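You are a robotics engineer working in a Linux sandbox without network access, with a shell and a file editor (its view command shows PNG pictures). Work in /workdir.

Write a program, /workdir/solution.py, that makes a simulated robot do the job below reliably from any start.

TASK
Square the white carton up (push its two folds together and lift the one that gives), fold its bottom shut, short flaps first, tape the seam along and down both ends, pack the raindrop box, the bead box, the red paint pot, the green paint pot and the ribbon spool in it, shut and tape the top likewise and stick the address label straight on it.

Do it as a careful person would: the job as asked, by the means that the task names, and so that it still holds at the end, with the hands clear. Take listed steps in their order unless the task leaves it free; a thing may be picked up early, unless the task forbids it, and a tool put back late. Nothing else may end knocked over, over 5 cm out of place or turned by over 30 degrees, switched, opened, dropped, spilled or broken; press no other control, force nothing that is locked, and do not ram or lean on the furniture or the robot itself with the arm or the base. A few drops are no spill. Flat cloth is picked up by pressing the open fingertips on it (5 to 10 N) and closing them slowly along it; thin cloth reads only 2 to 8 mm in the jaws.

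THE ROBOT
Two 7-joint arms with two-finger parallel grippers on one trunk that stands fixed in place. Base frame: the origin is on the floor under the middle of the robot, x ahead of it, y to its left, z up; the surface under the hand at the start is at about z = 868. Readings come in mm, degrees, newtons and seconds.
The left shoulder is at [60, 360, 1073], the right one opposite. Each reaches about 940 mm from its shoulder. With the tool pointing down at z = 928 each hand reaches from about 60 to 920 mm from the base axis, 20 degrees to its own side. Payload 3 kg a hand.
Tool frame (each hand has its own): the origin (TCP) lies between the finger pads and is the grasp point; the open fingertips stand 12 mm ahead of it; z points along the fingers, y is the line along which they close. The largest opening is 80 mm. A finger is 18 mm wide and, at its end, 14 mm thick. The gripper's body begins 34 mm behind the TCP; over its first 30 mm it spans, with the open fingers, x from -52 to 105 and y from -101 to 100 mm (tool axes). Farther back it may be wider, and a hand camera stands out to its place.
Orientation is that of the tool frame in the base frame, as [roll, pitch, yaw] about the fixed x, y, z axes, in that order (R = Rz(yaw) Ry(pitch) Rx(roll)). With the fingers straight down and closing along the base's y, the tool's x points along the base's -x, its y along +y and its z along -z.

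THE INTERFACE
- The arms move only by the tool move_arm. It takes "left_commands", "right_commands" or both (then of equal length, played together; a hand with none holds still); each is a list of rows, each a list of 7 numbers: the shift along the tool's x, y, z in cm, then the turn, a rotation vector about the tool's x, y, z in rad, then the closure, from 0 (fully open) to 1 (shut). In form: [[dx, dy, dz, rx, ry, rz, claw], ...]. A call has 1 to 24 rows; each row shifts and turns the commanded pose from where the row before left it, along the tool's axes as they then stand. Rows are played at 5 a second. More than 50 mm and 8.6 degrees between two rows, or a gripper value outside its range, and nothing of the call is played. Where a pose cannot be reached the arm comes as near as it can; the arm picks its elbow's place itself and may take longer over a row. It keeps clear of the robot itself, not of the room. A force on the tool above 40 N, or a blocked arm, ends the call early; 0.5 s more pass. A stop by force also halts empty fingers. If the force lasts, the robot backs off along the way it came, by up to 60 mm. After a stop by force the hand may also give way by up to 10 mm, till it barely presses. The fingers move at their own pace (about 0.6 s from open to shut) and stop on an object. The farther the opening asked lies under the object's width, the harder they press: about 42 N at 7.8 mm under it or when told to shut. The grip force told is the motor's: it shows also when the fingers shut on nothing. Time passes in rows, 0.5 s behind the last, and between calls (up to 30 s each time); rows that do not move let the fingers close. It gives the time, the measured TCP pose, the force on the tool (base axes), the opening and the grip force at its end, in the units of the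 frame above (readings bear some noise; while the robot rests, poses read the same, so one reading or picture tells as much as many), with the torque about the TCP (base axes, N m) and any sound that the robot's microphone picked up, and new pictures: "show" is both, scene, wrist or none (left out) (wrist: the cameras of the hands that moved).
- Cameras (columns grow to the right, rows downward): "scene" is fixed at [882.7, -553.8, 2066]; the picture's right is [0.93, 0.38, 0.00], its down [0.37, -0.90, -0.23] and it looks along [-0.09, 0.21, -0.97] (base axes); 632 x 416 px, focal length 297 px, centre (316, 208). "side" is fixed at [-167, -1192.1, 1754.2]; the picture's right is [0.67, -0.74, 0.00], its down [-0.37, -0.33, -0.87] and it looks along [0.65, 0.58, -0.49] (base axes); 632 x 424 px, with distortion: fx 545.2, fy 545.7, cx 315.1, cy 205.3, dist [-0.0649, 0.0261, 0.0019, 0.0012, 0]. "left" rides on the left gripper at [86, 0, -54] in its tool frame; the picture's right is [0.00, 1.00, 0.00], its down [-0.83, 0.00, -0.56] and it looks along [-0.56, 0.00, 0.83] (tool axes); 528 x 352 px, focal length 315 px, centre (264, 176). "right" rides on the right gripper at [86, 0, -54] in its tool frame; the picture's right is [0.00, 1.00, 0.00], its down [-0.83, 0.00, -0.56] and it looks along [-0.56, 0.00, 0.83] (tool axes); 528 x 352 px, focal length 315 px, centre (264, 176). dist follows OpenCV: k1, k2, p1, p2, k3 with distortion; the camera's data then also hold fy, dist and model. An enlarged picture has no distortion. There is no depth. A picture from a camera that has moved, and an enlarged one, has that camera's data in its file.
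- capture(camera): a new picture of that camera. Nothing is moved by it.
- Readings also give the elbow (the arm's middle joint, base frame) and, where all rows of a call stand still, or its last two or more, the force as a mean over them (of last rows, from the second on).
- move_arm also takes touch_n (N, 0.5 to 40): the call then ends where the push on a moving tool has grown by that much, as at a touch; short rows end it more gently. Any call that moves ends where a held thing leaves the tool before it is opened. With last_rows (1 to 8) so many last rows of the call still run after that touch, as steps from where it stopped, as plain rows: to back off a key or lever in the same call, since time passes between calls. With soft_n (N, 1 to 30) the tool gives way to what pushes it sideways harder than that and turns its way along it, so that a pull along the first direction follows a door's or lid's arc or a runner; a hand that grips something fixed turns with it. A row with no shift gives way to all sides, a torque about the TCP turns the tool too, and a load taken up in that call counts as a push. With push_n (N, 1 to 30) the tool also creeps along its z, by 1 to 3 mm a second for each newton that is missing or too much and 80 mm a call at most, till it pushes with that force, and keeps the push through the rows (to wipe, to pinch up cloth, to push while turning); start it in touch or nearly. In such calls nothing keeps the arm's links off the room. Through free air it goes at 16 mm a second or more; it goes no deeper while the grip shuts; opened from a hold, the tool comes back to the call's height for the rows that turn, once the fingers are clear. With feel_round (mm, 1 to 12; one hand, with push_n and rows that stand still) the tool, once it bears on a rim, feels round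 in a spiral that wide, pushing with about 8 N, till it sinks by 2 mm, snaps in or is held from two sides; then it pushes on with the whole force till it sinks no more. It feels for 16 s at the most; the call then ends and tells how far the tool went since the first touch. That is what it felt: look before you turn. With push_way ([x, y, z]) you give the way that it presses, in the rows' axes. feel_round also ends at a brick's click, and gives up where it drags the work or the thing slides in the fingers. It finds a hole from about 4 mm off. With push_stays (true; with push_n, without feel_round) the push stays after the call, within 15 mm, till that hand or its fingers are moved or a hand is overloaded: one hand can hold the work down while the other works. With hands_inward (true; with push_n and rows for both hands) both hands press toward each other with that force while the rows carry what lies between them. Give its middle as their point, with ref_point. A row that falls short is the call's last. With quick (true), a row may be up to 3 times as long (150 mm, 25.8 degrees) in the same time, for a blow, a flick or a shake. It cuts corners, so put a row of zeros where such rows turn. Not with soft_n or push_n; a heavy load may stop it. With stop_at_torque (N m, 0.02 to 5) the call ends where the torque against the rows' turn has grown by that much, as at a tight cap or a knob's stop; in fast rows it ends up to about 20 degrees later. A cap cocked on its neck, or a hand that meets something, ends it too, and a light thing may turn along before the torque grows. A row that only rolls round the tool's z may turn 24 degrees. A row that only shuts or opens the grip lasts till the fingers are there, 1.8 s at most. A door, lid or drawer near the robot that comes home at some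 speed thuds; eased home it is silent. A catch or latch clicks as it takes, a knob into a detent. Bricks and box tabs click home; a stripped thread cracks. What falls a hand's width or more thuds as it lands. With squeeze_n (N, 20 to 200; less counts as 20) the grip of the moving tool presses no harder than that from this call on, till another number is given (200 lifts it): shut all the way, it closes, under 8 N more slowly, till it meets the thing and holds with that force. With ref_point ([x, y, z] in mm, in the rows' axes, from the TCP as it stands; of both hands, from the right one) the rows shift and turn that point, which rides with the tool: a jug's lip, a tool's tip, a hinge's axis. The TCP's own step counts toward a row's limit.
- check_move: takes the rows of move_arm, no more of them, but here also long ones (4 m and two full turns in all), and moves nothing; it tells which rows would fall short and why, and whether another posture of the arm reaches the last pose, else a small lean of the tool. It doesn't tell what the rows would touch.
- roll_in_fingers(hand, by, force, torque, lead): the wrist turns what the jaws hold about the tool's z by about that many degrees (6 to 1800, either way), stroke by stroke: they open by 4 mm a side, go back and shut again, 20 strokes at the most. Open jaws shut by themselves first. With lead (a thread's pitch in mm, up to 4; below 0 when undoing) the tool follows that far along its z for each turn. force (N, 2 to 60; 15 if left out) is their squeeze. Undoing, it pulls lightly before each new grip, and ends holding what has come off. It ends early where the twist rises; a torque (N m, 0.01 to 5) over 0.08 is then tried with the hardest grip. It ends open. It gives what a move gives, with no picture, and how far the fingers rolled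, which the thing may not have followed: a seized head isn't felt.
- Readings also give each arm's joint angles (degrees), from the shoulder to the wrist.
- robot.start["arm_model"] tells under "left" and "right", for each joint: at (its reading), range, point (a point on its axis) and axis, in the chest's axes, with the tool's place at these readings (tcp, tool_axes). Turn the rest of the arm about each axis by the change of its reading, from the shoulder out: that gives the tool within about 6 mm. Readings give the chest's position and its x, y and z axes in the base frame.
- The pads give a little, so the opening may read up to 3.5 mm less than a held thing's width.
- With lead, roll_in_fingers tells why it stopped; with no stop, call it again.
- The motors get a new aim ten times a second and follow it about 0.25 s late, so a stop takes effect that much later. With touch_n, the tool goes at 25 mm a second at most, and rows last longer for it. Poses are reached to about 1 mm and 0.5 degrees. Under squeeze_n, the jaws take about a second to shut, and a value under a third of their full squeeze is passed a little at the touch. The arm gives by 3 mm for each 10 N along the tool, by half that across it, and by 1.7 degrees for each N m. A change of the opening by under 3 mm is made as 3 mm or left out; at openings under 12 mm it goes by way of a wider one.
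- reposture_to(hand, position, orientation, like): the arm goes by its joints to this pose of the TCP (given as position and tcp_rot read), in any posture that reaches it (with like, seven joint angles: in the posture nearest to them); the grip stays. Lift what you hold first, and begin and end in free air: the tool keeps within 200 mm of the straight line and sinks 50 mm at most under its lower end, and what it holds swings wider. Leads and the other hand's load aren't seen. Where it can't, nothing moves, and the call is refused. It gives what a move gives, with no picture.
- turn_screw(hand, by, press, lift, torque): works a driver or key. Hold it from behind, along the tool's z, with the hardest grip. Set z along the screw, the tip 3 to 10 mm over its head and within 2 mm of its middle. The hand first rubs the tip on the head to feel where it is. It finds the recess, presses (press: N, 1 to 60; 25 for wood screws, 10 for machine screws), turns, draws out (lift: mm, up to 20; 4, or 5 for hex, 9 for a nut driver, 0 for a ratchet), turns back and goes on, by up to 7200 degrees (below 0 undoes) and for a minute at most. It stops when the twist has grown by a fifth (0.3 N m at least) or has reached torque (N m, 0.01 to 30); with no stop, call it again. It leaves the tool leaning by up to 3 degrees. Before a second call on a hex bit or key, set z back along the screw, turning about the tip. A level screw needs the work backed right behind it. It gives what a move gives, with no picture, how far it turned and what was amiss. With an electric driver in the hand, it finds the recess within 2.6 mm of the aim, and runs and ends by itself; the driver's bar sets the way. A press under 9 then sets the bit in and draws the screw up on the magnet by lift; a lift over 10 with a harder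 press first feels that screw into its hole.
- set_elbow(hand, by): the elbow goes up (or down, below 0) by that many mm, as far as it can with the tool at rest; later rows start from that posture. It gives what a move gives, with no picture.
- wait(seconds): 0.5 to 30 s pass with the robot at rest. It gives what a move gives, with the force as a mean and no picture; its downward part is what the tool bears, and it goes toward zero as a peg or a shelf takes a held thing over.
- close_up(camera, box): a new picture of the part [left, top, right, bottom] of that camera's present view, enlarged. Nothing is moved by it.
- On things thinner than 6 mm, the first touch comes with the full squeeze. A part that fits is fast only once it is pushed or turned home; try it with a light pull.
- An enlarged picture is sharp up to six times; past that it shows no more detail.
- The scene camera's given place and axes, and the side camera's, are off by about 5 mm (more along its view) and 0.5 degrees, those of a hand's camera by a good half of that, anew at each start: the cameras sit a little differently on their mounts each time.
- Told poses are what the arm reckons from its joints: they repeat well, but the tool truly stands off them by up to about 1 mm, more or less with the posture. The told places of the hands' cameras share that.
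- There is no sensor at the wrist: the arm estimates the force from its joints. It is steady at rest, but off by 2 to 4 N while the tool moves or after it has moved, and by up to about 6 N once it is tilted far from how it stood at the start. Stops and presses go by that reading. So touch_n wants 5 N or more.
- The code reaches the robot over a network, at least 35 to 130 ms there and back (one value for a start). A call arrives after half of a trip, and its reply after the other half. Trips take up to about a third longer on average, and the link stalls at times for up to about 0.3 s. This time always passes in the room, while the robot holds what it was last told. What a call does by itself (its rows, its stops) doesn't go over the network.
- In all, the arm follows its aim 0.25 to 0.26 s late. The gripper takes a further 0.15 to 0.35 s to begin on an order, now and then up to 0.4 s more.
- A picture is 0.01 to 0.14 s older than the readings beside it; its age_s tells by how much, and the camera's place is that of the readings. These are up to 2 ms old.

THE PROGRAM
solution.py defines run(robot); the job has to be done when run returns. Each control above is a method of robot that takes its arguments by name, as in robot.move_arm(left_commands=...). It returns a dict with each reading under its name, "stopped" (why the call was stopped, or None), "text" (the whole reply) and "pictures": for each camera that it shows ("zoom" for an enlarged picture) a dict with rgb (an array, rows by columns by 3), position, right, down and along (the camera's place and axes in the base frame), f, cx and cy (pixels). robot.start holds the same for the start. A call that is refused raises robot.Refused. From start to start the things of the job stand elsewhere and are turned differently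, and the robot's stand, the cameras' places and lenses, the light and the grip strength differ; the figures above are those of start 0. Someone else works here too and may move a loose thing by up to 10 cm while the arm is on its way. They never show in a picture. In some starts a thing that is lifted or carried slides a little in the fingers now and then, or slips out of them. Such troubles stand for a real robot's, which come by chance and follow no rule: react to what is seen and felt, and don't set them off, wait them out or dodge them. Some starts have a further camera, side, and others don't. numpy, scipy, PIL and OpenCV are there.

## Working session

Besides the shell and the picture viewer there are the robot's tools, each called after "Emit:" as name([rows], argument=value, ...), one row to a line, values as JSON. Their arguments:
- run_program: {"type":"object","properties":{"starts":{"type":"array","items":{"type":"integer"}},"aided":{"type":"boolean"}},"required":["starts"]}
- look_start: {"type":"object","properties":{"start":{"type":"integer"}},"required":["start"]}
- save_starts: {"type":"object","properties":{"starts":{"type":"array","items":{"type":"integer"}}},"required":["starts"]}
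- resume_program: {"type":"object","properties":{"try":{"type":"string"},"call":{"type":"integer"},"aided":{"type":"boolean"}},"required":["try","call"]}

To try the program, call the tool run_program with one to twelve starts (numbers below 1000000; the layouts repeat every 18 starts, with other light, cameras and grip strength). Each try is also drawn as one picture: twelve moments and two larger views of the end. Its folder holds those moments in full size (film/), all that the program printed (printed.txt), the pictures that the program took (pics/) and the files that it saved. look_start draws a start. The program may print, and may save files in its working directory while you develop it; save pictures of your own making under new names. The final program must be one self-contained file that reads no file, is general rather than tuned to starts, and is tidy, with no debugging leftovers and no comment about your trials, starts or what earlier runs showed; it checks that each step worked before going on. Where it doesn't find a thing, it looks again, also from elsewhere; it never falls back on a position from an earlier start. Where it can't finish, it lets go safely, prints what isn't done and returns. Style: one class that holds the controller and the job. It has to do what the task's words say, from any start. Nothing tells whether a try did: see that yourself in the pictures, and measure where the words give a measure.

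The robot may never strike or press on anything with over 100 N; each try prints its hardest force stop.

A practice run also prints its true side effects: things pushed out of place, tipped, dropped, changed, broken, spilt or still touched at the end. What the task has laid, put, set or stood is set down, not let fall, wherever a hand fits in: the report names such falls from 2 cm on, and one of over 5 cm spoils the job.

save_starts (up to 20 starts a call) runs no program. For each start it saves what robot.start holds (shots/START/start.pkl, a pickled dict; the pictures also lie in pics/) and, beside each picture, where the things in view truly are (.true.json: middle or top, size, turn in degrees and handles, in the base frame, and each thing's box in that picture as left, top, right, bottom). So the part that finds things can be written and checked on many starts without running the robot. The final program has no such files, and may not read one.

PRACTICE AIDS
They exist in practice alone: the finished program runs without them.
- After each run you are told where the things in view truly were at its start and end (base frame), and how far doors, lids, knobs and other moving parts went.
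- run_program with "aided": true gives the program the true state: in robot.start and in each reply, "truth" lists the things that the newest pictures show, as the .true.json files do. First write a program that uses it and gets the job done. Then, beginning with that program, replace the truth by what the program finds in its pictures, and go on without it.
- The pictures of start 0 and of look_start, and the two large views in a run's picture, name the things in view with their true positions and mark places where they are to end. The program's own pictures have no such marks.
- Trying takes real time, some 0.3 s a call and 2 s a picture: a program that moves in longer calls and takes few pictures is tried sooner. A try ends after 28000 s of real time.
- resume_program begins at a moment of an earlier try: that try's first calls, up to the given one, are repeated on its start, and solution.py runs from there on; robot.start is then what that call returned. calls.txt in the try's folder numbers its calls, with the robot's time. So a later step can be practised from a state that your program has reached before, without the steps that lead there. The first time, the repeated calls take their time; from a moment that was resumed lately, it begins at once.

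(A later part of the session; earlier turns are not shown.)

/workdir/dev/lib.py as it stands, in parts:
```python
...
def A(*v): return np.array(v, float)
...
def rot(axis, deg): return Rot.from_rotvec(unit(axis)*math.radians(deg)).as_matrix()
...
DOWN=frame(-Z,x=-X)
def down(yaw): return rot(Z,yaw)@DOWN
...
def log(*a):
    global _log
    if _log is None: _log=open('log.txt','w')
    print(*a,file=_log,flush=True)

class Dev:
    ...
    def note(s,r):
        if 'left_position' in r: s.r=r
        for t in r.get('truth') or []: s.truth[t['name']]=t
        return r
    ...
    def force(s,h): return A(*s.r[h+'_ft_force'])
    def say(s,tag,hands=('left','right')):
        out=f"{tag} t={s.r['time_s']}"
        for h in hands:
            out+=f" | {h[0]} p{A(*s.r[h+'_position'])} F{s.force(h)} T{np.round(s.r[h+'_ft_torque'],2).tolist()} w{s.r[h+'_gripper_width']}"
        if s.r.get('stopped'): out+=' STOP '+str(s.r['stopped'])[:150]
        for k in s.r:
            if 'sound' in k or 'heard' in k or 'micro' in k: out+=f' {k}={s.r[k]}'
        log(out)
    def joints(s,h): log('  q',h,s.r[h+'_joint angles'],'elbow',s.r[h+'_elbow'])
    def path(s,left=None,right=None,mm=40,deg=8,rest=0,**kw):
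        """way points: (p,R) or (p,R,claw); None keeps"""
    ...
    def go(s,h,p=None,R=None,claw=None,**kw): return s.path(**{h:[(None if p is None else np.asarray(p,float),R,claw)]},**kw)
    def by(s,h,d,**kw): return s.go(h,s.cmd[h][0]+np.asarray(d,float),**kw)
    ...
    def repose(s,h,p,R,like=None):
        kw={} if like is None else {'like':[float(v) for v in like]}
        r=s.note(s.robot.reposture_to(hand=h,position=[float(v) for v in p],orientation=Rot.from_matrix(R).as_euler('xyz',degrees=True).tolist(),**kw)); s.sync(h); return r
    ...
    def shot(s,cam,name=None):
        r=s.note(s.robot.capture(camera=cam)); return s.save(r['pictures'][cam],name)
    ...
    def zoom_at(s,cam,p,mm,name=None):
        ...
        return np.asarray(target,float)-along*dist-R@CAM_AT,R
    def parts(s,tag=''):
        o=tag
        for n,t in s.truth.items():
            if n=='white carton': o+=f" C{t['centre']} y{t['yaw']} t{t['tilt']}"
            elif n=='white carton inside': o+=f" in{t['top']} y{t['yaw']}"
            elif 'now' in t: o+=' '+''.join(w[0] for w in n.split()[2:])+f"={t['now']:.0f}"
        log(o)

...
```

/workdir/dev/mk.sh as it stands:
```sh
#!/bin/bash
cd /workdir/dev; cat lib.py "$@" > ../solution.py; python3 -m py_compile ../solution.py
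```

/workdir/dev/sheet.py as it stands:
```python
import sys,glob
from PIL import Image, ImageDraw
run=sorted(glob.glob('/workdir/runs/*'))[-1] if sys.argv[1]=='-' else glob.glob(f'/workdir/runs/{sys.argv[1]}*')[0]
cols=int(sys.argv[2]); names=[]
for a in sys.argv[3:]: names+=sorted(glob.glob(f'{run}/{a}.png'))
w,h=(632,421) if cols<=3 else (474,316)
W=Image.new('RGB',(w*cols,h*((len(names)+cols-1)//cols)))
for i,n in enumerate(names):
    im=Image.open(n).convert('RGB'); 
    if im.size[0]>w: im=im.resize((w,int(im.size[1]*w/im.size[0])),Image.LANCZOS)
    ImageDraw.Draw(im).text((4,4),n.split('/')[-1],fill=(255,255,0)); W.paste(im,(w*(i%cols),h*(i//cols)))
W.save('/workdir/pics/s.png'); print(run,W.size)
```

Emit:
run_program(starts=[8], aided=true)

```text
start 8: the program ran to its end; ended at 25 s after 24 calls; force stops 0; side effects: order carton right is still touched; order carton left is still touched; picture: runs/006_start8/film.png
truly, at the start (base frame, mm): white carton middle [560.0, -280.0, 870.0], turned -90.0 degrees; raindrop box middle [450.0, 10.0, 884.0], turned -150.0 degrees; white carton inside top [520.0, -280.0, 971.0], turned -90.0 degrees; bead box middle [606.0, -15.0, 885.0], turned -148.0 degrees; red paint pot middle [426.0, 121.0, 890.0], turned 10.0 degrees; green paint pot middle [607.0, 82.0, 890.0], turned 20.0 degrees; ribbon spool middle [508.0, 117.0, 881.0], turned 32.0 degrees; address label middle [708.0, -50.0, 943.0], turned -90.0 degrees; white carton left bottom flap middle [468.0, -265.0, 877.0], turned to 0.0 degrees (shut 90.0, open 0.0); white carton back bottom flap middle [464.0, -480.0, 881.0], turned to 0.0 degrees (shut 90.0, open 0.0); white carton front bottom flap middle [464.0, -280.0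, 870.0], turned to 0.0 degrees (shut 90.0, open 0.0); white carton left wall middle [560.0, -265.0, 877.0], turned to 2.0 degrees (shut 90.0, open 0.0); white carton back wall middle [560.0, -480.0, 881.0], turned to 178.0 degrees (shut 90.0, open 0.0); white carton left top flap middle [652.0, -265.0, 877.0], turned to 0.0 degrees (shut 90.0, open 0.0); white carton back top flap middle [656.0, -480.0, 881.0], turned to 0.0 degrees (shut 90.0, open 0.0); white carton front top flap middle [656.0, -280.0, 870.0], turned to 0.0 degrees (shut 90.0, open 0.0)
truly, at the end (base frame, mm): white carton middle [562.0, -261.0, 870.0], turned -91.0 degrees; raindrop box middle [450.0, 10.0, 884.0], turned -150.0 degrees; white carton inside top [523.0, -261.0, 971.0], turned -91.0 degrees; bead box middle [606.0, -15.0, 885.0], turned -148.0 degrees; red paint pot middle [426.0, 121.0, 890.0], turned 10.0 degrees; green paint pot middle [607.0, 82.0, 890.0], turned 20.0 degrees; ribbon spool middle [508.0, 117.0, 881.0], turned 32.0 degrees; address label middle [708.0, -50.0, 943.0], turned -90.0 degrees; white carton left wall middle [563.0, -241.0, 902.0], turned to 16.8 degrees (shut 90.0, open 0.0); white carton right wall middle [560.0, -473.0, 899.0], turned to 16.8 degrees (shut 90.0, open 0.0); white carton back wall middle [561.0, -453.0, 931.0], turned to 163.2 degrees (shut 90.0, open 0.0); white carton left bottom flap middle [470.0, -240.0, 902.0], turned to 0.0 degrees (shut 90.0, open 0.0); red tape gun middle [569.0, -716.0, 897.0], turned 10.0 degrees; white carton left top flap middle [655.0, -242.0, 902.0], turned to 0.0 degrees (shut 90.0, open 0.0); white carton right bottom flap middle [468.0, -472.0, 899.0], turned to -0.0 degrees (shut 90.0, open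 0.0); white carton right top flap middle [653.0, -473.0, 899.0], turned to -0.0 degrees (shut 90.0, open 0.0)
truly, parts that move: white carton left bottom flap turns from 90 (shut) to 0 (open) degrees: 0 at the start, 0 to 0 on the way, 0 at the end; white carton back bottom flap turns from 90 (shut) to 0 (open) degrees: 0 at the start, 0 to 0 on the way, 0 at the end; white carton front bottom flap turns from 90 (shut) to 0 (open) degrees: 0 at the start, 0 to 0 on the way, 0 at the end; white carton left wall turns from 90 (shut) to 0 (open) degrees: 2 at the start, 2 to 16.8 on the way, 16.8 at the end; white carton back wall turns from 90 (shut) to 0 (open) degrees: 178 at the start, 163.2 to 178 on the way, 163.2 at the end; white carton left top flap turns from 90 (shut) to 0 (open) degrees: 0 at the start, 0 to 0 on the way, 0 at the end; white carton back top flap turns from 90 (shut) to 0 (open) degrees: 0 at the start, 0 to 0 on the way, 0 at the end; white carton front top flap turns from 90 (shut) to 0 (open) degrees: 0 at the start, 0 to 0 on the way, 0 at the end
```

```bash
cd /workdir/dev; ./L | sed 's/ [a-z]*f=-\?0//g; s/T\[[^]]*\]//g'; python3 sheet.py - 2 'a?'
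```

```text
touch t=3.9 | r p[ 560.2 -399.9  894.5] F[-0.3 -0.1  0.1]  w79.9 STOP stopped in row 4 (right hand): the force on the tool changed by as much as was asked; the commanded pose now lies on the row's line, as far along as t
drag t=5.2 | r p[ 559.9 -340.1  894.7] F[1.  0.7 0.9]  w79.9
 C[561.0, -269.0, 870.0] y-90.0 t0 in[521.0, -268.0, 971.0] y-90.0 lw=2 bw=178
down t=10.9 | l p[ 559.7 -134.4  883.2] F[ 1.1 -0.1  0.6]  w40.0 | r p[ 559.8 -603.6  882.8] F[1.8 2.4 0.3]  w40.0
push t=13.4 | l p[ 559.4 -143.9  883.2] F[ 0.6  1.1 -1.3]  w40.0 | r p[ 559.5 -594.1  883.1] F[ 0.5  0.2 -0.1]  w40.0
 C[561.0, -269.0, 870.0] y-90.0 t0 in[521.0, -268.0, 971.0] y-90.0 lw=2 bw=178
push t=14.1 | l p[ 559.4 -144.   883.2] F[ 0.6  1.  -1.3]  w40.0 | r p[ 559.8 -591.5  882.6] F[0.4 1.3 0. ]  w40.0
 C[561.0, -268.0, 870.0] y-90.0 t0 in[521.0, -268.0, 971.0] y-90.0 lw=2 bw=178
push t=14.9 | l p[ 559.5 -143.7  883.2] F[ 0.5  1.8 -0.9]  w40.0 | r p[ 559.5 -590.1  882.9] F[0.  0.2 0.1]  w40.0
 C[561.0, -267.0, 870.0] y-90.0 t0 in[521.0, -267.0, 972.0] y-90.0 lw=2 bw=178
push t=15.6 | l p[ 559.6 -143.   883. ] F[ 0.7  3.8 -0.5]  w40.0 | r p[ 559.4 -589.2  882.9] F[ 0.6 -2.2 -0.9]  w40.0
 C[561.0, -266.0, 870.0] y-90.0 t0 in[521.0, -266.0, 971.0] y-90.0 lw=2 bw=178
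push t=16.4 | l p[ 560.  -141.4  883. ] F[ 0.5  6.2 -1.2]  w40.0 | r p[ 559.7 -587.8  883.4] F[ 0.8 -5.1 -0.1]  w40.0
 C[561.0, -265.0, 870.0] y-90.0 t0 in[522.0, -265.0, 972.0] y-90.0 lw=2 bw=178
push t=17.1 | l p[ 560.3 -141.3  883. ] F[0.  7.5 0.5]  w40.0 | r p[ 559.6 -587.5  883.4] F[ 0.8 -7.6  0.7]  w40.0
 C[561.0, -265.0, 870.0] y-90.0 t0 in[522.0, -265.0, 971.0] y-90.0 lw=2 bw=178
push t=17.9 | l p[ 560.6 -140.4  882.9] F[-0.1  9.8  1.3]  w40.0 | r p[ 559.5 -586.5  883.4] F[  1.6 -10.5   0.6]  w40.0
 C[562.0, -264.0, 870.0] y-90.0 t0 in[522.0, -263.0, 971.0] y-90.0 lw=2 bw=178
push t=18.6 | l p[ 561.3 -139.3  883. ] F[-0.2 11.6  2. ]  w40.0 | r p[ 559.6 -585.5  883.6] F[  1.8 -12.6   0.2]  w40.0
 C[562.0, -263.0, 870.0] y-90.0 t0 in[522.0, -262.0, 971.0] y-90.0 lw=2 bw=178
 C[562.0, -263.0, 870.0] y-90.0 t0 in[523.0, -262.0, 971.0] y-90.0 lw=2 bw=178
push t=20.0 | l p[ 561.4 -138.4  883. ] F[-0.3 13.8  2.2]  w40.0 | r p[ 559.  -583.9  893.9] F[  1.4 -16.2  -1.1]  w40.0
 C[562.0, -262.0, 870.0] y-91.0 t0 in[522.0, -261.0, 971.0] y-91.0 lw=5 bw=175
push t=21.1 | l p[ 561.5 -137.9  883. ] F[-0.6 15.   2.8]  w40.0 | r p[ 558.8 -582.4  904.1] F[  1.2 -16.8   0. ]  w40.0
 C[562.0, -261.0, 870.0] y-91.0 t0 in[523.0, -261.0, 971.0] y-91.0 lw=8 bw=172
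push t=22.2 | l p[ 561.7 -138.   883. ] F[-1.2 15.9  3.2]  w40.0 | r p[ 559.3 -580.8  913.8] F[  2.4 -15.8  -0.9]  w40.0
 C[562.0, -261.0, 870.0] y-91.0 t0 in[523.0, -261.0, 971.0] y-91.0 lw=11 bw=169
push t=23.4 | l p[ 561.7 -137.6  882.9] F[-0.7 16.1  2.8]  w40.0 | r p[ 559.2 -578.5  924.5] F[  0.5 -15.3   0.2]  w40.0
 C[562.0, -261.0, 870.0] y-91.0 t0 in[523.0, -261.0, 971.0] y-91.0 lw=14 bw=166
push t=24.6 | l p[ 561.8 -137.5  882.9] F[-0.8 16.2  2.7]  w40.0 | r p[ 559.1 -576.   934.2] F[  0.  -15.9   1.2]  w40.0
 C[562.0, -261.0, 870.0] y-91.0 t0 in[523.0, -261.0, 971.0] y-91.0 lw=17 bw=163
 C[562.0, -261.0, 870.0] y-91.0 t0 in[523.0, -261.0, 971.0] y-91.0 lw=17 bw=163
/workdir/runs/006_start8 (1264, 421)
```

View /workdir/pics/s.png

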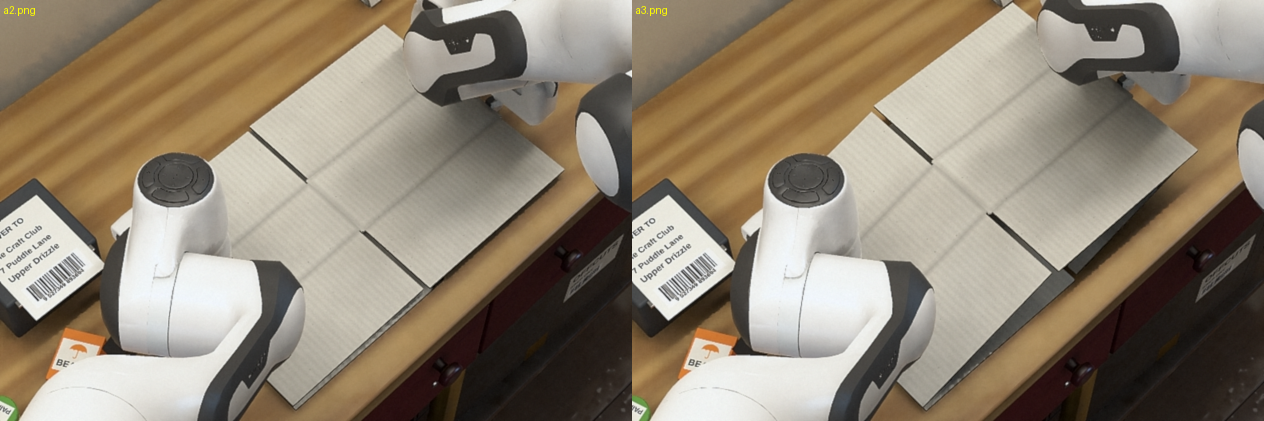

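```bash
cd /workdir/dev; cat > e4.py <<'E'
def run(robot):
    d=Dev(robot)
    piv=A(560,-376,871)
    def arc(th,off=0,dz=0):
        t=math.radians(th); return piv+A(0,-204*math.cos(t)-7+off,200*math.sin(t)+dz)
    def ang(): return d.truth['white carton left wall']['now']
    for th in (25,35,45):
        d.go('right',arc(th,10,3),mm=10); d.say(f'arc {th}'); d.parts()
    d.go('right',arc(20,-25,3),mm=10); d.say('rel'); d.parts()
    d.path(right=[(arc(th,6,0),) for th in (25,35,45)],mm=10)
    yl=d.cmd['left'][0][1]
    d.path(left=[(A(560,yl+3,884),rot(X,-20)@down(-90))],mm=10)
    for th in (55,65,75,85,95):
        d.go('right',arc(th,6,-5),mm=10); d.say(f'arc {th}'); d.parts()
    d.zoom_at('side',A(560,-320,950),700,'a2'); d.parts()
    d.path(right=[(arc(th,-10,-5),) for th in (85,75,65,55,45)],mm=10); d.say('rel'); d.parts()
    d.note(robot.wait(seconds=10)); d.parts()
    d.zoom_at('side',A(560,-320,950),700,'a3'); d.parts()
E
./mk.sh e4.py
```

```text
(no output)
```

Emit:
resume_program(try="006_start8", call=24, aided=true)

```text
start 8: the program ran to its end; ended at 58 s after 16 calls; force stops 0; side effects: order label is still touched; picture: runs/007_start8/film.png
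truly, at the start (base frame, mm): white carton middle [560.0, -280.0, 870.0], turned -90.0 degrees; raindrop box middle [450.0, 10.0, 884.0], turned -150.0 degrees; white carton inside top [520.0, -280.0, 971.0], turned -90.0 degrees; bead box middle [606.0, -15.0, 885.0], turned -148.0 degrees; red paint pot middle [426.0, 121.0, 890.0], turned 10.0 degrees; green paint pot middle [607.0, 82.0, 890.0], turned 20.0 degrees; ribbon spool middle [508.0, 117.0, 881.0], turned 32.0 degrees; address label middle [708.0, -50.0, 943.0], turned -90.0 degrees; white carton left bottom flap middle [468.0, -265.0, 877.0], turned to 0.0 degrees (shut 90.0, open 0.0); white carton back bottom flap middle [464.0, -480.0, 881.0], turned to 0.0 degrees (shut 90.0, open 0.0); white carton front bottom flap middle [464.0, -280.0, 870.0], turned to 0.0 degrees (shut 90.0, open 0.0); white carton left wall middle [560.0, -265.0, 877.0], turned to 2.0 degrees (shut 90.0, open 0.0); white carton back wall middle [560.0, -480.0, 881.0], turned to 178.0 degrees (shut 90.0, open 0.0); white carton left top flap middle [652.0, -265.0, 877.0], turned to 0.0 degrees (shut 90.0, open 0.0); white carton back top flap middle [656.0, -480.0, 881.0], turned to 0.0 degrees (shut 90.0, open 0.0); white carton front top flap middle [656.0, -280.0, 870.0], turned to 0.0 degrees (shut 90.0, open 0.0)
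truly, at the end (base frame, mm): white carton middle [561.0, -269.0, 870.0], turned -90.0 degrees; raindrop box middle [450.0, 10.0, 884.0], turned -150.0 degrees; white carton inside top [521.0, -269.0, 971.0], turned -90.0 degrees; bead box middle [606.0, -15.0, 885.0], turned -148.0 degrees; red paint pot middle [426.0, 121.0, 890.0], turned 10.0 degrees; green paint pot middle [607.0, 82.0, 890.0], turned 20.0 degrees; ribbon spool middle [508.0, 117.0, 881.0], turned 32.0 degrees; address label middle [708.0, -50.0, 943.0], turned -90.0 degrees; white carton left wall middle [561.0, -254.0, 877.0], turned to 2.0 degrees (shut 90.0, open 0.0); white carton back wall middle [561.0, -469.0, 881.0], turned to 178.0 degrees (shut 90.0, open 0.0); white carton right wall middle [561.0, -484.0, 873.0], turned to 2.0 degrees (shut 90.0, open 0.0); white carton left bottom flap middle [468.0, -254.0, 877.0], turned to 0.0 degrees (shut 90.0, open 0.0); white carton left top flap middle [653.0, -254.0, 877.0], turned to 0.0 degrees (shut 90.0, open 0.0); white carton front bottom flap middle [464.0, -269.0, 870.0], turned to 0.1 degrees (shut 90.0, open 0.0); white carton front top flap middle [657.0, -269.0, 870.0], turned to 0.1 degrees (shut 90.0, open 0.0); white carton right bottom flap middle [469.0, -484.0, 873.0], turned to -0.0 degrees (shut 90.0, open 0.0)
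truly, parts that move: white carton left bottom flap turns from 90 (shut) to 0 (open) degrees: 0 at the start, 0 to 0 on the way, 0 at the end; white carton back bottom flap turns from 90 (shut) to 0 (open) degrees: 0 at the start, 0 to 0 on the way, 0 at the end; white carton front bottom flap turns from 90 (shut) to 0 (open) degrees: 0 at the start, 0 to 0.1 on the way, 0.1 at the end; white carton left wall turns from 90 (shut) to 0 (open) degrees: 2 at the start, 2 to 50.5 on the way, 2 at the end; white carton back wall turns from 90 (shut) to 0 (open) degrees: 178 at the start, 129.5 to 178 on the way, 178 at the end; white carton left top flap turns from 90 (shut) to 0 (open) degrees: 0 at the start, 0 to 0 on the way, 0 at the end; white carton back top flap turns from 90 (shut) to 0 (open) degrees: 0 at the start, 0 to 0 on the way, 0 at the end; white carton front top flap turns from 90 (shut) to 0 (open) degrees: 0 at the start, 0 to 0.1 on the way, 0.1 at the end
```

```bash
cd /workdir/dev; ./L | sed 's/ [a-z]*f=-\?0//g; s/T\[[^]]*\]//g'; python3 sheet.py - 2 'a?'
```

```text
arc 25 t=25.9 | l p[ 562.6 -135.1  882.8] F[-0.6 21.5  3.5]  w40.0 | r p[ 559.9 -563.2  962.9] F[ -0.3 -28.2  10.1]  w40.0
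 C[563.0, -259.0, 870.0] y-91.0 t0 in[523.0, -259.0, 971.0] y-91.0 lw=26 bw=154
arc 35 t=27.3 | l p[ 562.5 -134.4  882.6] F[-0.6 22.8  3.4]  w40.0 | r p[ 560.1 -543.9  996.1] F[ -0.2 -23.8  14.9]  w40.0
 C[563.0, -259.0, 870.0] y-91.0 t0 in[524.0, -258.0, 971.0] y-91.0 lw=37 bw=143
arc 45 t=28.6 | l p[ 561.8 -137.6  882. ] F[ 1.  16.1  1.9]  w40.0 | r p[ 560.1 -515.8 1018.5] F[  1.2 -12.4   7.2]  w40.0
 C[563.0, -263.0, 870.0] y-90.0 t0 in[523.0, -263.0, 971.0] y-90.0 lw=50 bw=130
rel t=31.6 | l p[ 559.4 -144.3  883.1] F[1.5 0.7 0.4]  w40.0 | r p[ 560.3 -592.5  940.6] F[ 0.7  0.8 -1.6]  w40.0
 C[561.0, -269.0, 870.0] y-90.0 t0 in[522.0, -269.0, 971.0] y-90.0 lw=2 bw=178
arc 55 t=37.2 | l p[ 558.  -141.8  884.4] F[ 0.7 -1.1  1. ]  w40.0 | r p[ 559.7 -487.3 1029. ] F[ 0.8  0.2 -0.3]  w40.0
 C[561.0, -269.0, 870.0] y-90.0 t0 in[521.0, -269.0, 971.0] y-90.0 lw=2 bw=178
arc 65 t=38.6 | l p[ 558.1 -141.7  884.4] F[ 1.4 -0.9  0.5]  w40.0 | r p[ 560.4 -456.4 1046.2] F[ 0.4  0.  -0.8]  w40.0
 C[561.0, -269.0, 870.0] y-90.0 t0 in[521.0, -269.0, 971.0] y-90.0 lw=2 bw=178 d=0
arc 75 t=39.9 | l p[ 558.1 -141.8  884.4] F[ 1.4 -1.2  0.8]  w40.0 | r p[ 560.5 -423.3 1058.3] F[ 1.9  0.1 -1.2]  w40.0
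 C[561.0, -269.0, 870.0] y-90.0 t0 in[521.0, -269.0, 971.0] y-90.0 lw=2 bw=178 d=0
arc 85 t=41.3 | l p[ 558.1 -141.8  884.4] F[ 1.  -0.5  0.6]  w40.0 | r p[ 560.  -387.6 1065.1] F[ 0.9 -1.2 -0.1]  w40.0
 C[561.0, -269.0, 870.0] y-90.0 t0 in[521.0, -269.0, 971.0] y-90.0 lw=2 bw=178 d=0
arc 95 t=42.6 | l p[ 558.2 -141.8  884.4] F[ 1.4 -1.   0.7]  w40.0 | r p[ 559.2 -352.7 1065.5] F[ 0.9 -1.   0. ]  w40.0
 C[561.0, -269.0, 870.0] y-90.0 t0 in[521.0, -269.0, 971.0] y-90.0 lw=2 bw=178 d=0
 C[561.0, -269.0, 870.0] y-90.0 t0 in[521.0, -269.0, 971.0] y-90.0 lw=2 bw=178 d=0
rel t=47.8 | l p[ 558.1 -141.7  884.4] F[ 0.9 -0.3  0.7]  w40.0 | r p[ 560.5 -530.4 1007. ] F[ 0.2  0.5 -2.2]  w40.0
 C[561.0, -269.0, 870.0] y-90.0 t0 in[521.0, -269.0, 971.0] y-90.0 lw=2 bw=178 d=0
 C[561.0, -269.0, 870.0] y-90.0 t0 in[521.0, -269.0, 971.0] y-90.0 lw=2 bw=178 d=0
 C[561.0, -269.0, 870.0] y-90.0 t0 in[521.0, -269.0, 971.0] y-90.0 lw=2 bw=178 d=0
/workdir/runs/007_start8 (1264, 421)
```

View /workdir/pics/s.png

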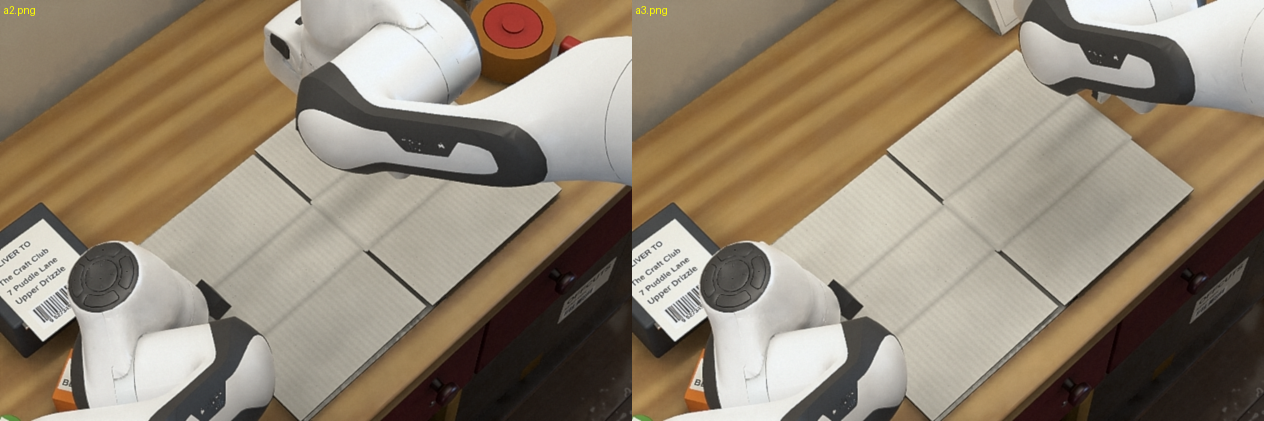

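```bash
cd /workdir/dev; cat > e4.py <<'E'
def run(robot):
    d=Dev(robot)
    piv=A(560,-376,871)
    def arc(th,off=0,dz=0):
        t=math.radians(th); return piv+A(0,-204*math.cos(t)-7+off,200*math.sin(t)+dz)
    for th in (25,35,45):
        d.go('right',arc(th,0,3),mm=10); d.say(f'arc {th}'); d.parts()
    d.by('left',[0,15,0]); d.by('left',[-40,60,120]); d.say('left away'); d.parts()
    for th in (55,65,75,85,90):
        d.go('right',arc(th,0,-5),mm=10); d.say(f'arc {th}',['right']); d.parts()
    d.zoom_at('side',A(560,-320,950),700,'a2'); d.parts()
    for th in (85,80,75,70): d.go('right',arc(th,0,-5),mm=10); d.say(f'rel {th}',['right']); d.parts()
    for th in (80,90,100,110): d.go('right',arc(th,0,-5),mm=10); d.say(f'arc {th}',['right']); d.parts()
    for th in (100,90,80,70): d.go('right',arc(th,0,-5),mm=10); d.say(f'rel {th}',['right']); d.parts()
    d.note(robot.wait(seconds=10)); d.parts()
    d.zoom_at('side',A(560,-320,950),700,'a3'); d.parts()
E
./mk.sh e4.py
```

```text
(no output)
```

Emit:
resume_program(try="006_start8", call=24, aided=true)

```text
start 8: the program ran to its end; ended at 62 s after 26 calls; force stops 0; side effects: none; picture: runs/008_start8/film.png
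truly, at the start (base frame, mm): white carton middle [560.0, -280.0, 870.0], turned -90.0 degrees; raindrop box middle [450.0, 10.0, 884.0], turned -150.0 degrees; white carton inside top [520.0, -280.0, 971.0], turned -90.0 degrees; bead box middle [606.0, -15.0, 885.0], turned -148.0 degrees; red paint pot middle [426.0, 121.0, 890.0], turned 10.0 degrees; green paint pot middle [607.0, 82.0, 890.0], turned 20.0 degrees; ribbon spool middle [508.0, 117.0, 881.0], turned 32.0 degrees; address label middle [708.0, -50.0, 943.0], turned -90.0 degrees; white carton left bottom flap middle [468.0, -265.0, 877.0], turned to 0.0 degrees (shut 90.0, open 0.0); white carton back bottom flap middle [464.0, -480.0, 881.0], turned to 0.0 degrees (shut 90.0, open 0.0); white carton front bottom flap middle [464.0, -280.0, 870.0], turned to 0.0 degrees (shut 90.0, open 0.0); white carton left wall middle [560.0, -265.0, 877.0], turned to 2.0 degrees (shut 90.0, open 0.0); white carton back wall middle [560.0, -480.0, 881.0], turned to 178.0 degrees (shut 90.0, open 0.0); white carton left top flap middle [652.0, -265.0, 877.0], turned to 0.0 degrees (shut 90.0, open 0.0); white carton back top flap middle [656.0, -480.0, 881.0], turned to 0.0 degrees (shut 90.0, open 0.0); white carton front top flap middle [656.0, -280.0, 870.0], turned to 0.0 degrees (shut 90.0, open 0.0)
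truly, at the end (base frame, mm): white carton middle [562.0, -224.0, 870.0], turned -91.0 degrees; white carton inside top [522.0, -223.0, 971.0], turned -91.0 degrees; bead box middle [606.0, -15.0, 885.0], turned -148.0 degrees; green paint pot middle [607.0, 82.0, 890.0], turned 20.0 degrees; address label middle [708.0, -50.0, 943.0], turned -90.0 degrees; white carton back wall middle [559.0, -424.0, 882.0], turned to 177.7 degrees (shut 90.0, open 0.0); white carton left wall middle [562.0, -209.0, 878.0], turned to 2.3 degrees (shut 90.0, open 0.0); white carton left bottom flap middle [469.0, -208.0, 878.0], turned to 0.1 degrees (shut 90.0, open 0.0); white carton back top flap middle [656.0, -425.0, 882.0], turned to 0.1 degrees (shut 90.0, open 0.0); white carton back bottom flap middle [463.0, -422.0, 882.0], turned to 0.2 degrees (shut 90.0, open 0.0); white carton front bottom flap middle [465.0, -223.0, 870.0], turned to 0.0 degrees (shut 90.0, open 0.0); white carton left top flap middle [654.0, -210.0, 877.0], turned to 0.3 degrees (shut 90.0, open 0.0); label feeder middle [731.0, -50.0, 905.0], turned -90.0 degrees; white carton front top flap middle [658.0, -225.0, 870.0], turned to -0.0 degrees (shut 90.0, open 0.0); red tape gun middle [569.0, -716.0, 897.0], turned 10.0 degrees; third bench drawer middle [556.0, -142.0, 695.0], slid to 0.0 (shut 0.0, open 360.0)
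truly, parts that move: white carton left bottom flap turns from 90 (shut) to 0 (open) degrees: 0 at the start, 0 to 0.1 on the way, 0.1 at the end; white carton back bottom flap turns from 90 (shut) to 0 (open) degrees: 0 at the start, 0 to 0.2 on the way, 0.2 at the end; white carton front bottom flap turns from 90 (shut) to 0 (open) degrees: 0 at the start, 0 to 0.1 on the way, 0 at the end; white carton left wall turns from 90 (shut) to 0 (open) degrees: 2 at the start, 2 to 48.2 on the way, 2.3 at the end; white carton back wall turns from 90 (shut) to 0 (open) degrees: 178 at the start, 131.8 to 178 on the way, 177.7 at the end; white carton left top flap turns from 90 (shut) to 0 (open) degrees: 0 at the start, 0 to 0.3 on the way, 0.3 at the end; white carton back top flap turns from 90 (shut) to 0 (open) degrees: 0 at the start, 0 to 0.1 on the way, 0.1 at the end; white carton front top flap turns from 90 (shut) to 0 (open) degrees: 0 at the start, 0 to 0 on the way, -0 at the end
```

```bash
cd /workdir/dev; ./L | sed 's/ [a-z]*f=-\?0//g; s/T\[[^]]*\]//g; s/ in\[[^]]*\] y[-0-9.]*//' | paste - - | cut -c1-220; python3 sheet.py - 2 'a?'
```

```text
arc 25 t=25.8 | l p[ 561.7 -137.5  882.9] F[-0.5 15.9  2.5]  w40.0 | r p[ 559.9 -567.4  959.3] F[  1.2 -14.1   3.1]  w40.0	 C[563.0, -261.0, 870.0] y-90.0 t0 lw=24 rw=24 bw=156
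arc 35 t=27.1 | l p[ 561.8 -137.1  882.7] F[-0.1 16.5  2.2]  w40.0 | r p[ 560.1 -549.9  991.2] F[ -0.8 -13.4   6.3]  w40.0	 C[563.0, -261.0, 870.0] y-90.0 t0 lw=35 rw=35 bw=145
arc 45 t=28.4 | l p[ 561.3 -140.1  882.1] F[ 1.1  9.9 -0.1]  w40.0 | r p[ 560.7 -524.2 1016.6] F[-0.3 -9.8  6.7]  w40.0	 C[562.0, -265.0, 870.0] y-90.0 t0 lw=48 rw=48 bw=132
left away t=30.5 | l p[ 518.8  -68.5 1001.8] F[ 1.1 -0.2 -0.9]  w40.0 | r p[ 560.6 -521.2 1013.2] F[ 0.8  0.3 -1. ]  w40.0	 C[562.0, -224.0, 870.0] y-91.0 t0 lw=2 rw=2 bw=178
arc 55 t=31.9 | r p[ 560.2 -493.4 1028.7] F[ 0.7 -0.9 -0.6]  w40.0	 C[562.0, -224.0, 870.0] y-91.0 t0 lw=2 rw=2 bw=178
arc 65 t=33.2 | r p[ 560.5 -462.9 1046.6] F[ 0.5 -0.1 -2.2]  w40.0	 C[562.0, -224.0, 870.0] y-91.0 t0 lw=2 rw=2 bw=178
arc 75 t=34.6 | r p[ 560.2 -429.  1058.4] F[ 0.6  0.7 -1.9]  w40.0	 C[562.0, -224.0, 870.0] y-91.0 t0 lw=2 rw=2 bw=178
arc 85 t=35.9 | r p[ 560.2 -394.8 1064.2] F[ 1.8 -0.6 -1.1]  w40.0	 C[562.0, -224.0, 870.0] y-91.0 t0 lw=2 rw=2 bw=178
arc 90 t=36.9 | r p[ 559.9 -377.6 1065.6] F[ 1.3  0.2 -0.9]  w40.0	 C[562.0, -224.0, 870.0] y-91.0 t0 lw=2 rw=2 bw=178
 C[562.0, -224.0, 870.0] y-91.0 t0 lw=2 rw=2 bw=178	rel 85 t=38.1 | r p[ 560.5 -395.1 1064.4] F[-0.1  0.  -0.6]  w40.0
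 C[562.0, -224.0, 870.0] y-91.0 t0 lw=2 rw=2 bw=178	rel 80 t=39.0 | r p[ 560.  -412.7 1062.4] F[ 1.   0.2 -1. ]  w40.0
 C[562.0, -224.0, 870.0] y-91.0 t0 lw=2 rw=2 bw=178	rel 75 t=40.0 | r p[ 560.4 -430.  1058.7] F[ 1.5  0.4 -0.7]  w40.0
 C[562.0, -224.0, 870.0] y-91.0 t0 lw=2 rw=2 bw=178	rel 70 t=40.9 | r p[ 560.6 -446.9 1053.2] F[ 2.1  1.2 -1.8]  w40.0
 C[562.0, -224.0, 870.0] y-91.0 t0 lw=2 rw=2 bw=178	arc 80 t=42.3 | r p[ 560.  -412.5 1062.6] F[0.3 0.4 0.5]  w40.0
 C[562.0, -224.0, 870.0] y-91.0 t0 lw=2 rw=2 bw=178	arc 90 t=43.6 | r p[ 559.7 -376.7 1065.9] F[ 1.1  0.7 -0.8]  w40.0
 C[562.0, -224.0, 870.0] y-91.0 t0 lw=2 rw=2 bw=178	arc 100 t=45.0 | r p[ 559.1 -341.6 1062.6] F[ 1.4  1.1 -0.5]  w40.0
 C[562.0, -224.0, 870.0] y-91.0 t0 lw=2 rw=2 bw=178	arc 110 t=46.3 | r p[ 558.9 -307.  1053.7] F[-0.4 -0.4 -0.8]  w40.0
 C[562.0, -224.0, 870.0] y-91.0 t0 lw=2 rw=2 bw=178	rel 100 t=47.6 | r p[ 559.2 -340.9 1062.8] F[ 0.5 -0.1 -1.8]  w40.0
 C[562.0, -224.0, 870.0] y-91.0 t0 lw=2 rw=2 bw=178	rel 90 t=49.0 | r p[ 559.6 -377.2 1065.2] F[ 0.6 -0.9 -0.9]  w40.0
 C[562.0, -224.0, 870.0] y-91.0 t0 lw=2 rw=2 bw=178	rel 80 t=50.4 | r p[ 559.9 -412.7 1062.1] F[-0.4 -0.3 -0.6]  w40.0
 C[562.0, -224.0, 870.0] y-91.0 t0 lw=2 rw=2 bw=178	rel 70 t=51.7 | r p[ 561.  -446.8 1053.2] F[-0.5  0.1 -0.3]  w40.0
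 C[562.0, -224.0, 870.0] y-91.0 t0 lw=2 rw=2 bw=178	 C[562.0, -224.0, 870.0] y-91.0 t0 lw=2 rw=2 bw=178
 C[562.0, -224.0, 870.0] y-91.0 t0 lw=2 rw=2 bw=178	
/workdir/runs/008_start8 (1264, 421)
```

View /workdir/pics/s.png

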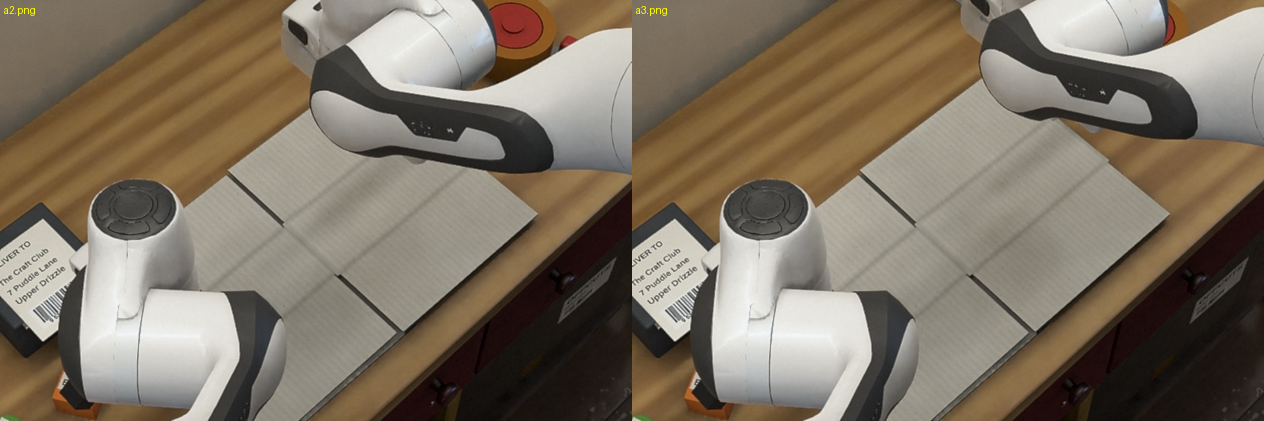

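```bash
cd /workdir/dev; cat > L <<'E'
#!/bin/bash
cat $(ls -d /workdir/runs/* | tail -1)/log.txt | sed 's/ [a-z]*f=-\?0\b//g; s/ rw=[-0-9]*//; s/ d=0//' | if [ "$1" = T ]; then cat; else sed 's/ T\[[^]]*\]//g; s/ in\[[^]]*\] y[-0-9.]*//'; fi | sed 's/  */ /g' | cut -c1-230
E
python3 - <<'E'
s=open('lib.py').read()
s=s.replace("""        log(out)
""","""        log(out+(s.ptxt() if parts else ''))
""").replace("def say(s,tag,hands=('left','right')):","def say(s,tag,hands=('left','right'),parts=True):").replace("str(s.r['stopped'])[:150]","str(s.r['stopped'])[:70]")
s=s.replace("""    def parts(s,tag=''):
        o=tag""","""    def parts(s,tag=''): log(tag+s.ptxt())
    def ptxt(s):
        o=' |'""").replace("""        log(o)
""","""        return o
""")
open('lib.py','w').write(s)
E
cat > e4.py <<'E'
def run(robot):
    d=Dev(robot)
    d.go('right',A(560,-380,920),DOWN,0.0)
    d.go('right',A(560,-380,880),touch_n=6,mm=10); log(d.r['stopped'])
    d.by('right',[-50,40,0],mm=15,push_n=6); d.say('drag',['right'])
    d.by('right',[0,0,80]); d.shot('scene'); d.parts()
    C=A(*d.truth['white carton']['centre']); x=C[0]
    yl=C[1]+115; yr=C[1]-315
    def RL(ph): return rot(X,-ph)@down(90)
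    RR=down(90)
    d.repose('left',A(x,yl+30,1000),RL(50))
    d.path(left=[(A(x,yl+30,1000),RL(50),.5)],right=[(A(x,yr-20,1000),RR,.5)])
    d.path(left=[(A(x,yl+30,884),)],right=[(A(x,yr-20,883),)],mm=20); d.say('down'); d.joints('left')
    d.go('left',A(x,yl+17,884),mm=10)
    d.go('right',A(x,yr+10,883),touch_n=10,mm=5); d.say('touch')
    p0=d.cmd['right'][0]+A(0,4,0); piv=p0+A(0,200,0)
    def arc(th,off=0,dz=0):
        t=math.radians(th); return piv+A(0,-200*math.cos(t)+off,200*math.sin(t)+dz)
    d.go('right',p0); d.say('squeeze')
    for th in (5,15,25,35,45,55,65,75):
        d.go('right',arc(th,0,-th*.15),mm=10); d.say(f'arc {th}')
    d.zoom_at('side',A(x,-320,950),700,'a1')
    d.go('left',A(x,yl+17,915),RL(70),mm=5,deg=3); d.say('tilt')
    for th in (85,90,85,80,75,70,80,90,100,105,100,90,80,70,60):
        d.go('right',arc(th,0,-th*.15),mm=10); d.say(f'arc {th}')
    d.note(robot.wait(seconds=10)); d.parts()
    d.zoom_at('side',A(x,-320,950),700,'a3')
E
./mk.sh e4.py
```

```text
(no output)
```

Emit:
run_program(starts=[8], aided=true)

```text
start 8: the program ran to its end; ended at 57 s after 38 calls; force stops 0; side effects: none; picture: runs/009_start8/film.png
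truly, at the start (base frame, mm): white carton middle [560.0, -280.0, 870.0], turned -90.0 degrees; raindrop box middle [450.0, 10.0, 884.0], turned -150.0 degrees; white carton inside top [520.0, -280.0, 971.0], turned -90.0 degrees; bead box middle [606.0, -15.0, 885.0], turned -148.0 degrees; red paint pot middle [426.0, 121.0, 890.0], turned 10.0 degrees; green paint pot middle [607.0, 82.0, 890.0], turned 20.0 degrees; ribbon spool middle [508.0, 117.0, 881.0], turned 32.0 degrees; address label middle [708.0, -50.0, 943.0], turned -90.0 degrees; white carton left bottom flap middle [468.0, -265.0, 877.0], turned to 0.0 degrees (shut 90.0, open 0.0); white carton back bottom flap middle [464.0, -480.0, 881.0], turned to 0.0 degrees (shut 90.0, open 0.0); white carton front bottom flap middle [464.0, -280.0, 870.0], turned to 0.0 degrees (shut 90.0, open 0.0); white carton left wall middle [560.0, -265.0, 877.0], turned to 2.0 degrees (shut 90.0, open 0.0); white carton back wall middle [560.0, -480.0, 881.0], turned to 178.0 degrees (shut 90.0, open 0.0); white carton left top flap middle [652.0, -265.0, 877.0], turned to 0.0 degrees (shut 90.0, open 0.0); white carton back top flap middle [656.0, -480.0, 881.0], turned to 0.0 degrees (shut 90.0, open 0.0); white carton front top flap middle [656.0, -280.0, 870.0], turned to 0.0 degrees (shut 90.0, open 0.0)
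truly, at the end (base frame, mm): white carton middle [513.0, -242.0, 870.0], turned -91.0 degrees; raindrop box middle [450.0, 10.0, 884.0], turned -150.0 degrees; white carton inside top [474.0, -241.0, 971.0], turned -91.0 degrees; bead box middle [606.0, -15.0, 885.0], turned -148.0 degrees; green paint pot middle [607.0, 82.0, 890.0], turned 20.0 degrees; ribbon spool middle [508.0, 117.0, 881.0], turned 32.0 degrees; address label middle [708.0, -50.0, 943.0], turned -90.0 degrees; white carton left wall middle [514.0, -227.0, 877.0], turned to 2.0 degrees (shut 90.0, open 0.0); white carton left bottom flap middle [421.0, -226.0, 877.0], turned to 0.0 degrees (shut 90.0, open 0.0); white carton left top flap middle [606.0, -228.0, 877.0], turned to 0.0 degrees (shut 90.0, open 0.0); white carton back wall middle [511.0, -442.0, 881.0], turned to 178.0 degrees (shut 90.0, open 0.0); white carton front bottom flap middle [417.0, -241.0, 870.0], turned to 0.0 degrees (shut 90.0, open 0.0); white carton front top flap middle [610.0, -243.0, 870.0], turned to 0.0 degrees (shut 90.0, open 0.0); white carton back top flap middle [608.0, -443.0, 881.0], turned to 0.0 degrees (shut 90.0, open 0.0); white carton back bottom flap middle [415.0, -441.0, 881.0], turned to 0.0 degrees (shut 90.0, open 0.0); third bench drawer middle [556.0, -142.0, 695.0], slid to 0.0 (shut 0.0, open 360.0)
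truly, parts that move: white carton left bottom flap turns from 90 (shut) to 0 (open) degrees: 0 at the start, 0 to 0 on the way, 0 at the end; white carton back bottom flap turns from 90 (shut) to 0 (open) degrees: 0 at the start, 0 to 0 on the way, 0 at the end; white carton front bottom flap turns from 90 (shut) to 0 (open) degrees: 0 at the start, 0 to 0 on the way, 0 at the end; white carton left wall turns from 90 (shut) to 0 (open) degrees: 2 at the start, 2 to 2 on the way, 2 at the end; white carton back wall turns from 90 (shut) to 0 (open) degrees: 178 at the start, 178 to 178 on the way, 178 at the end; white carton left top flap turns from 90 (shut) to 0 (open) degrees: 0 at the start, 0 to 0 on the way, 0 at the end; white carton back top flap turns from 90 (shut) to 0 (open) degrees: 0 at the start, 0 to 0 on the way, 0 at the end; white carton front top flap turns from 90 (shut) to 0 (open) degrees: 0 at the start, 0 to 0 on the way, 0 at the end
```

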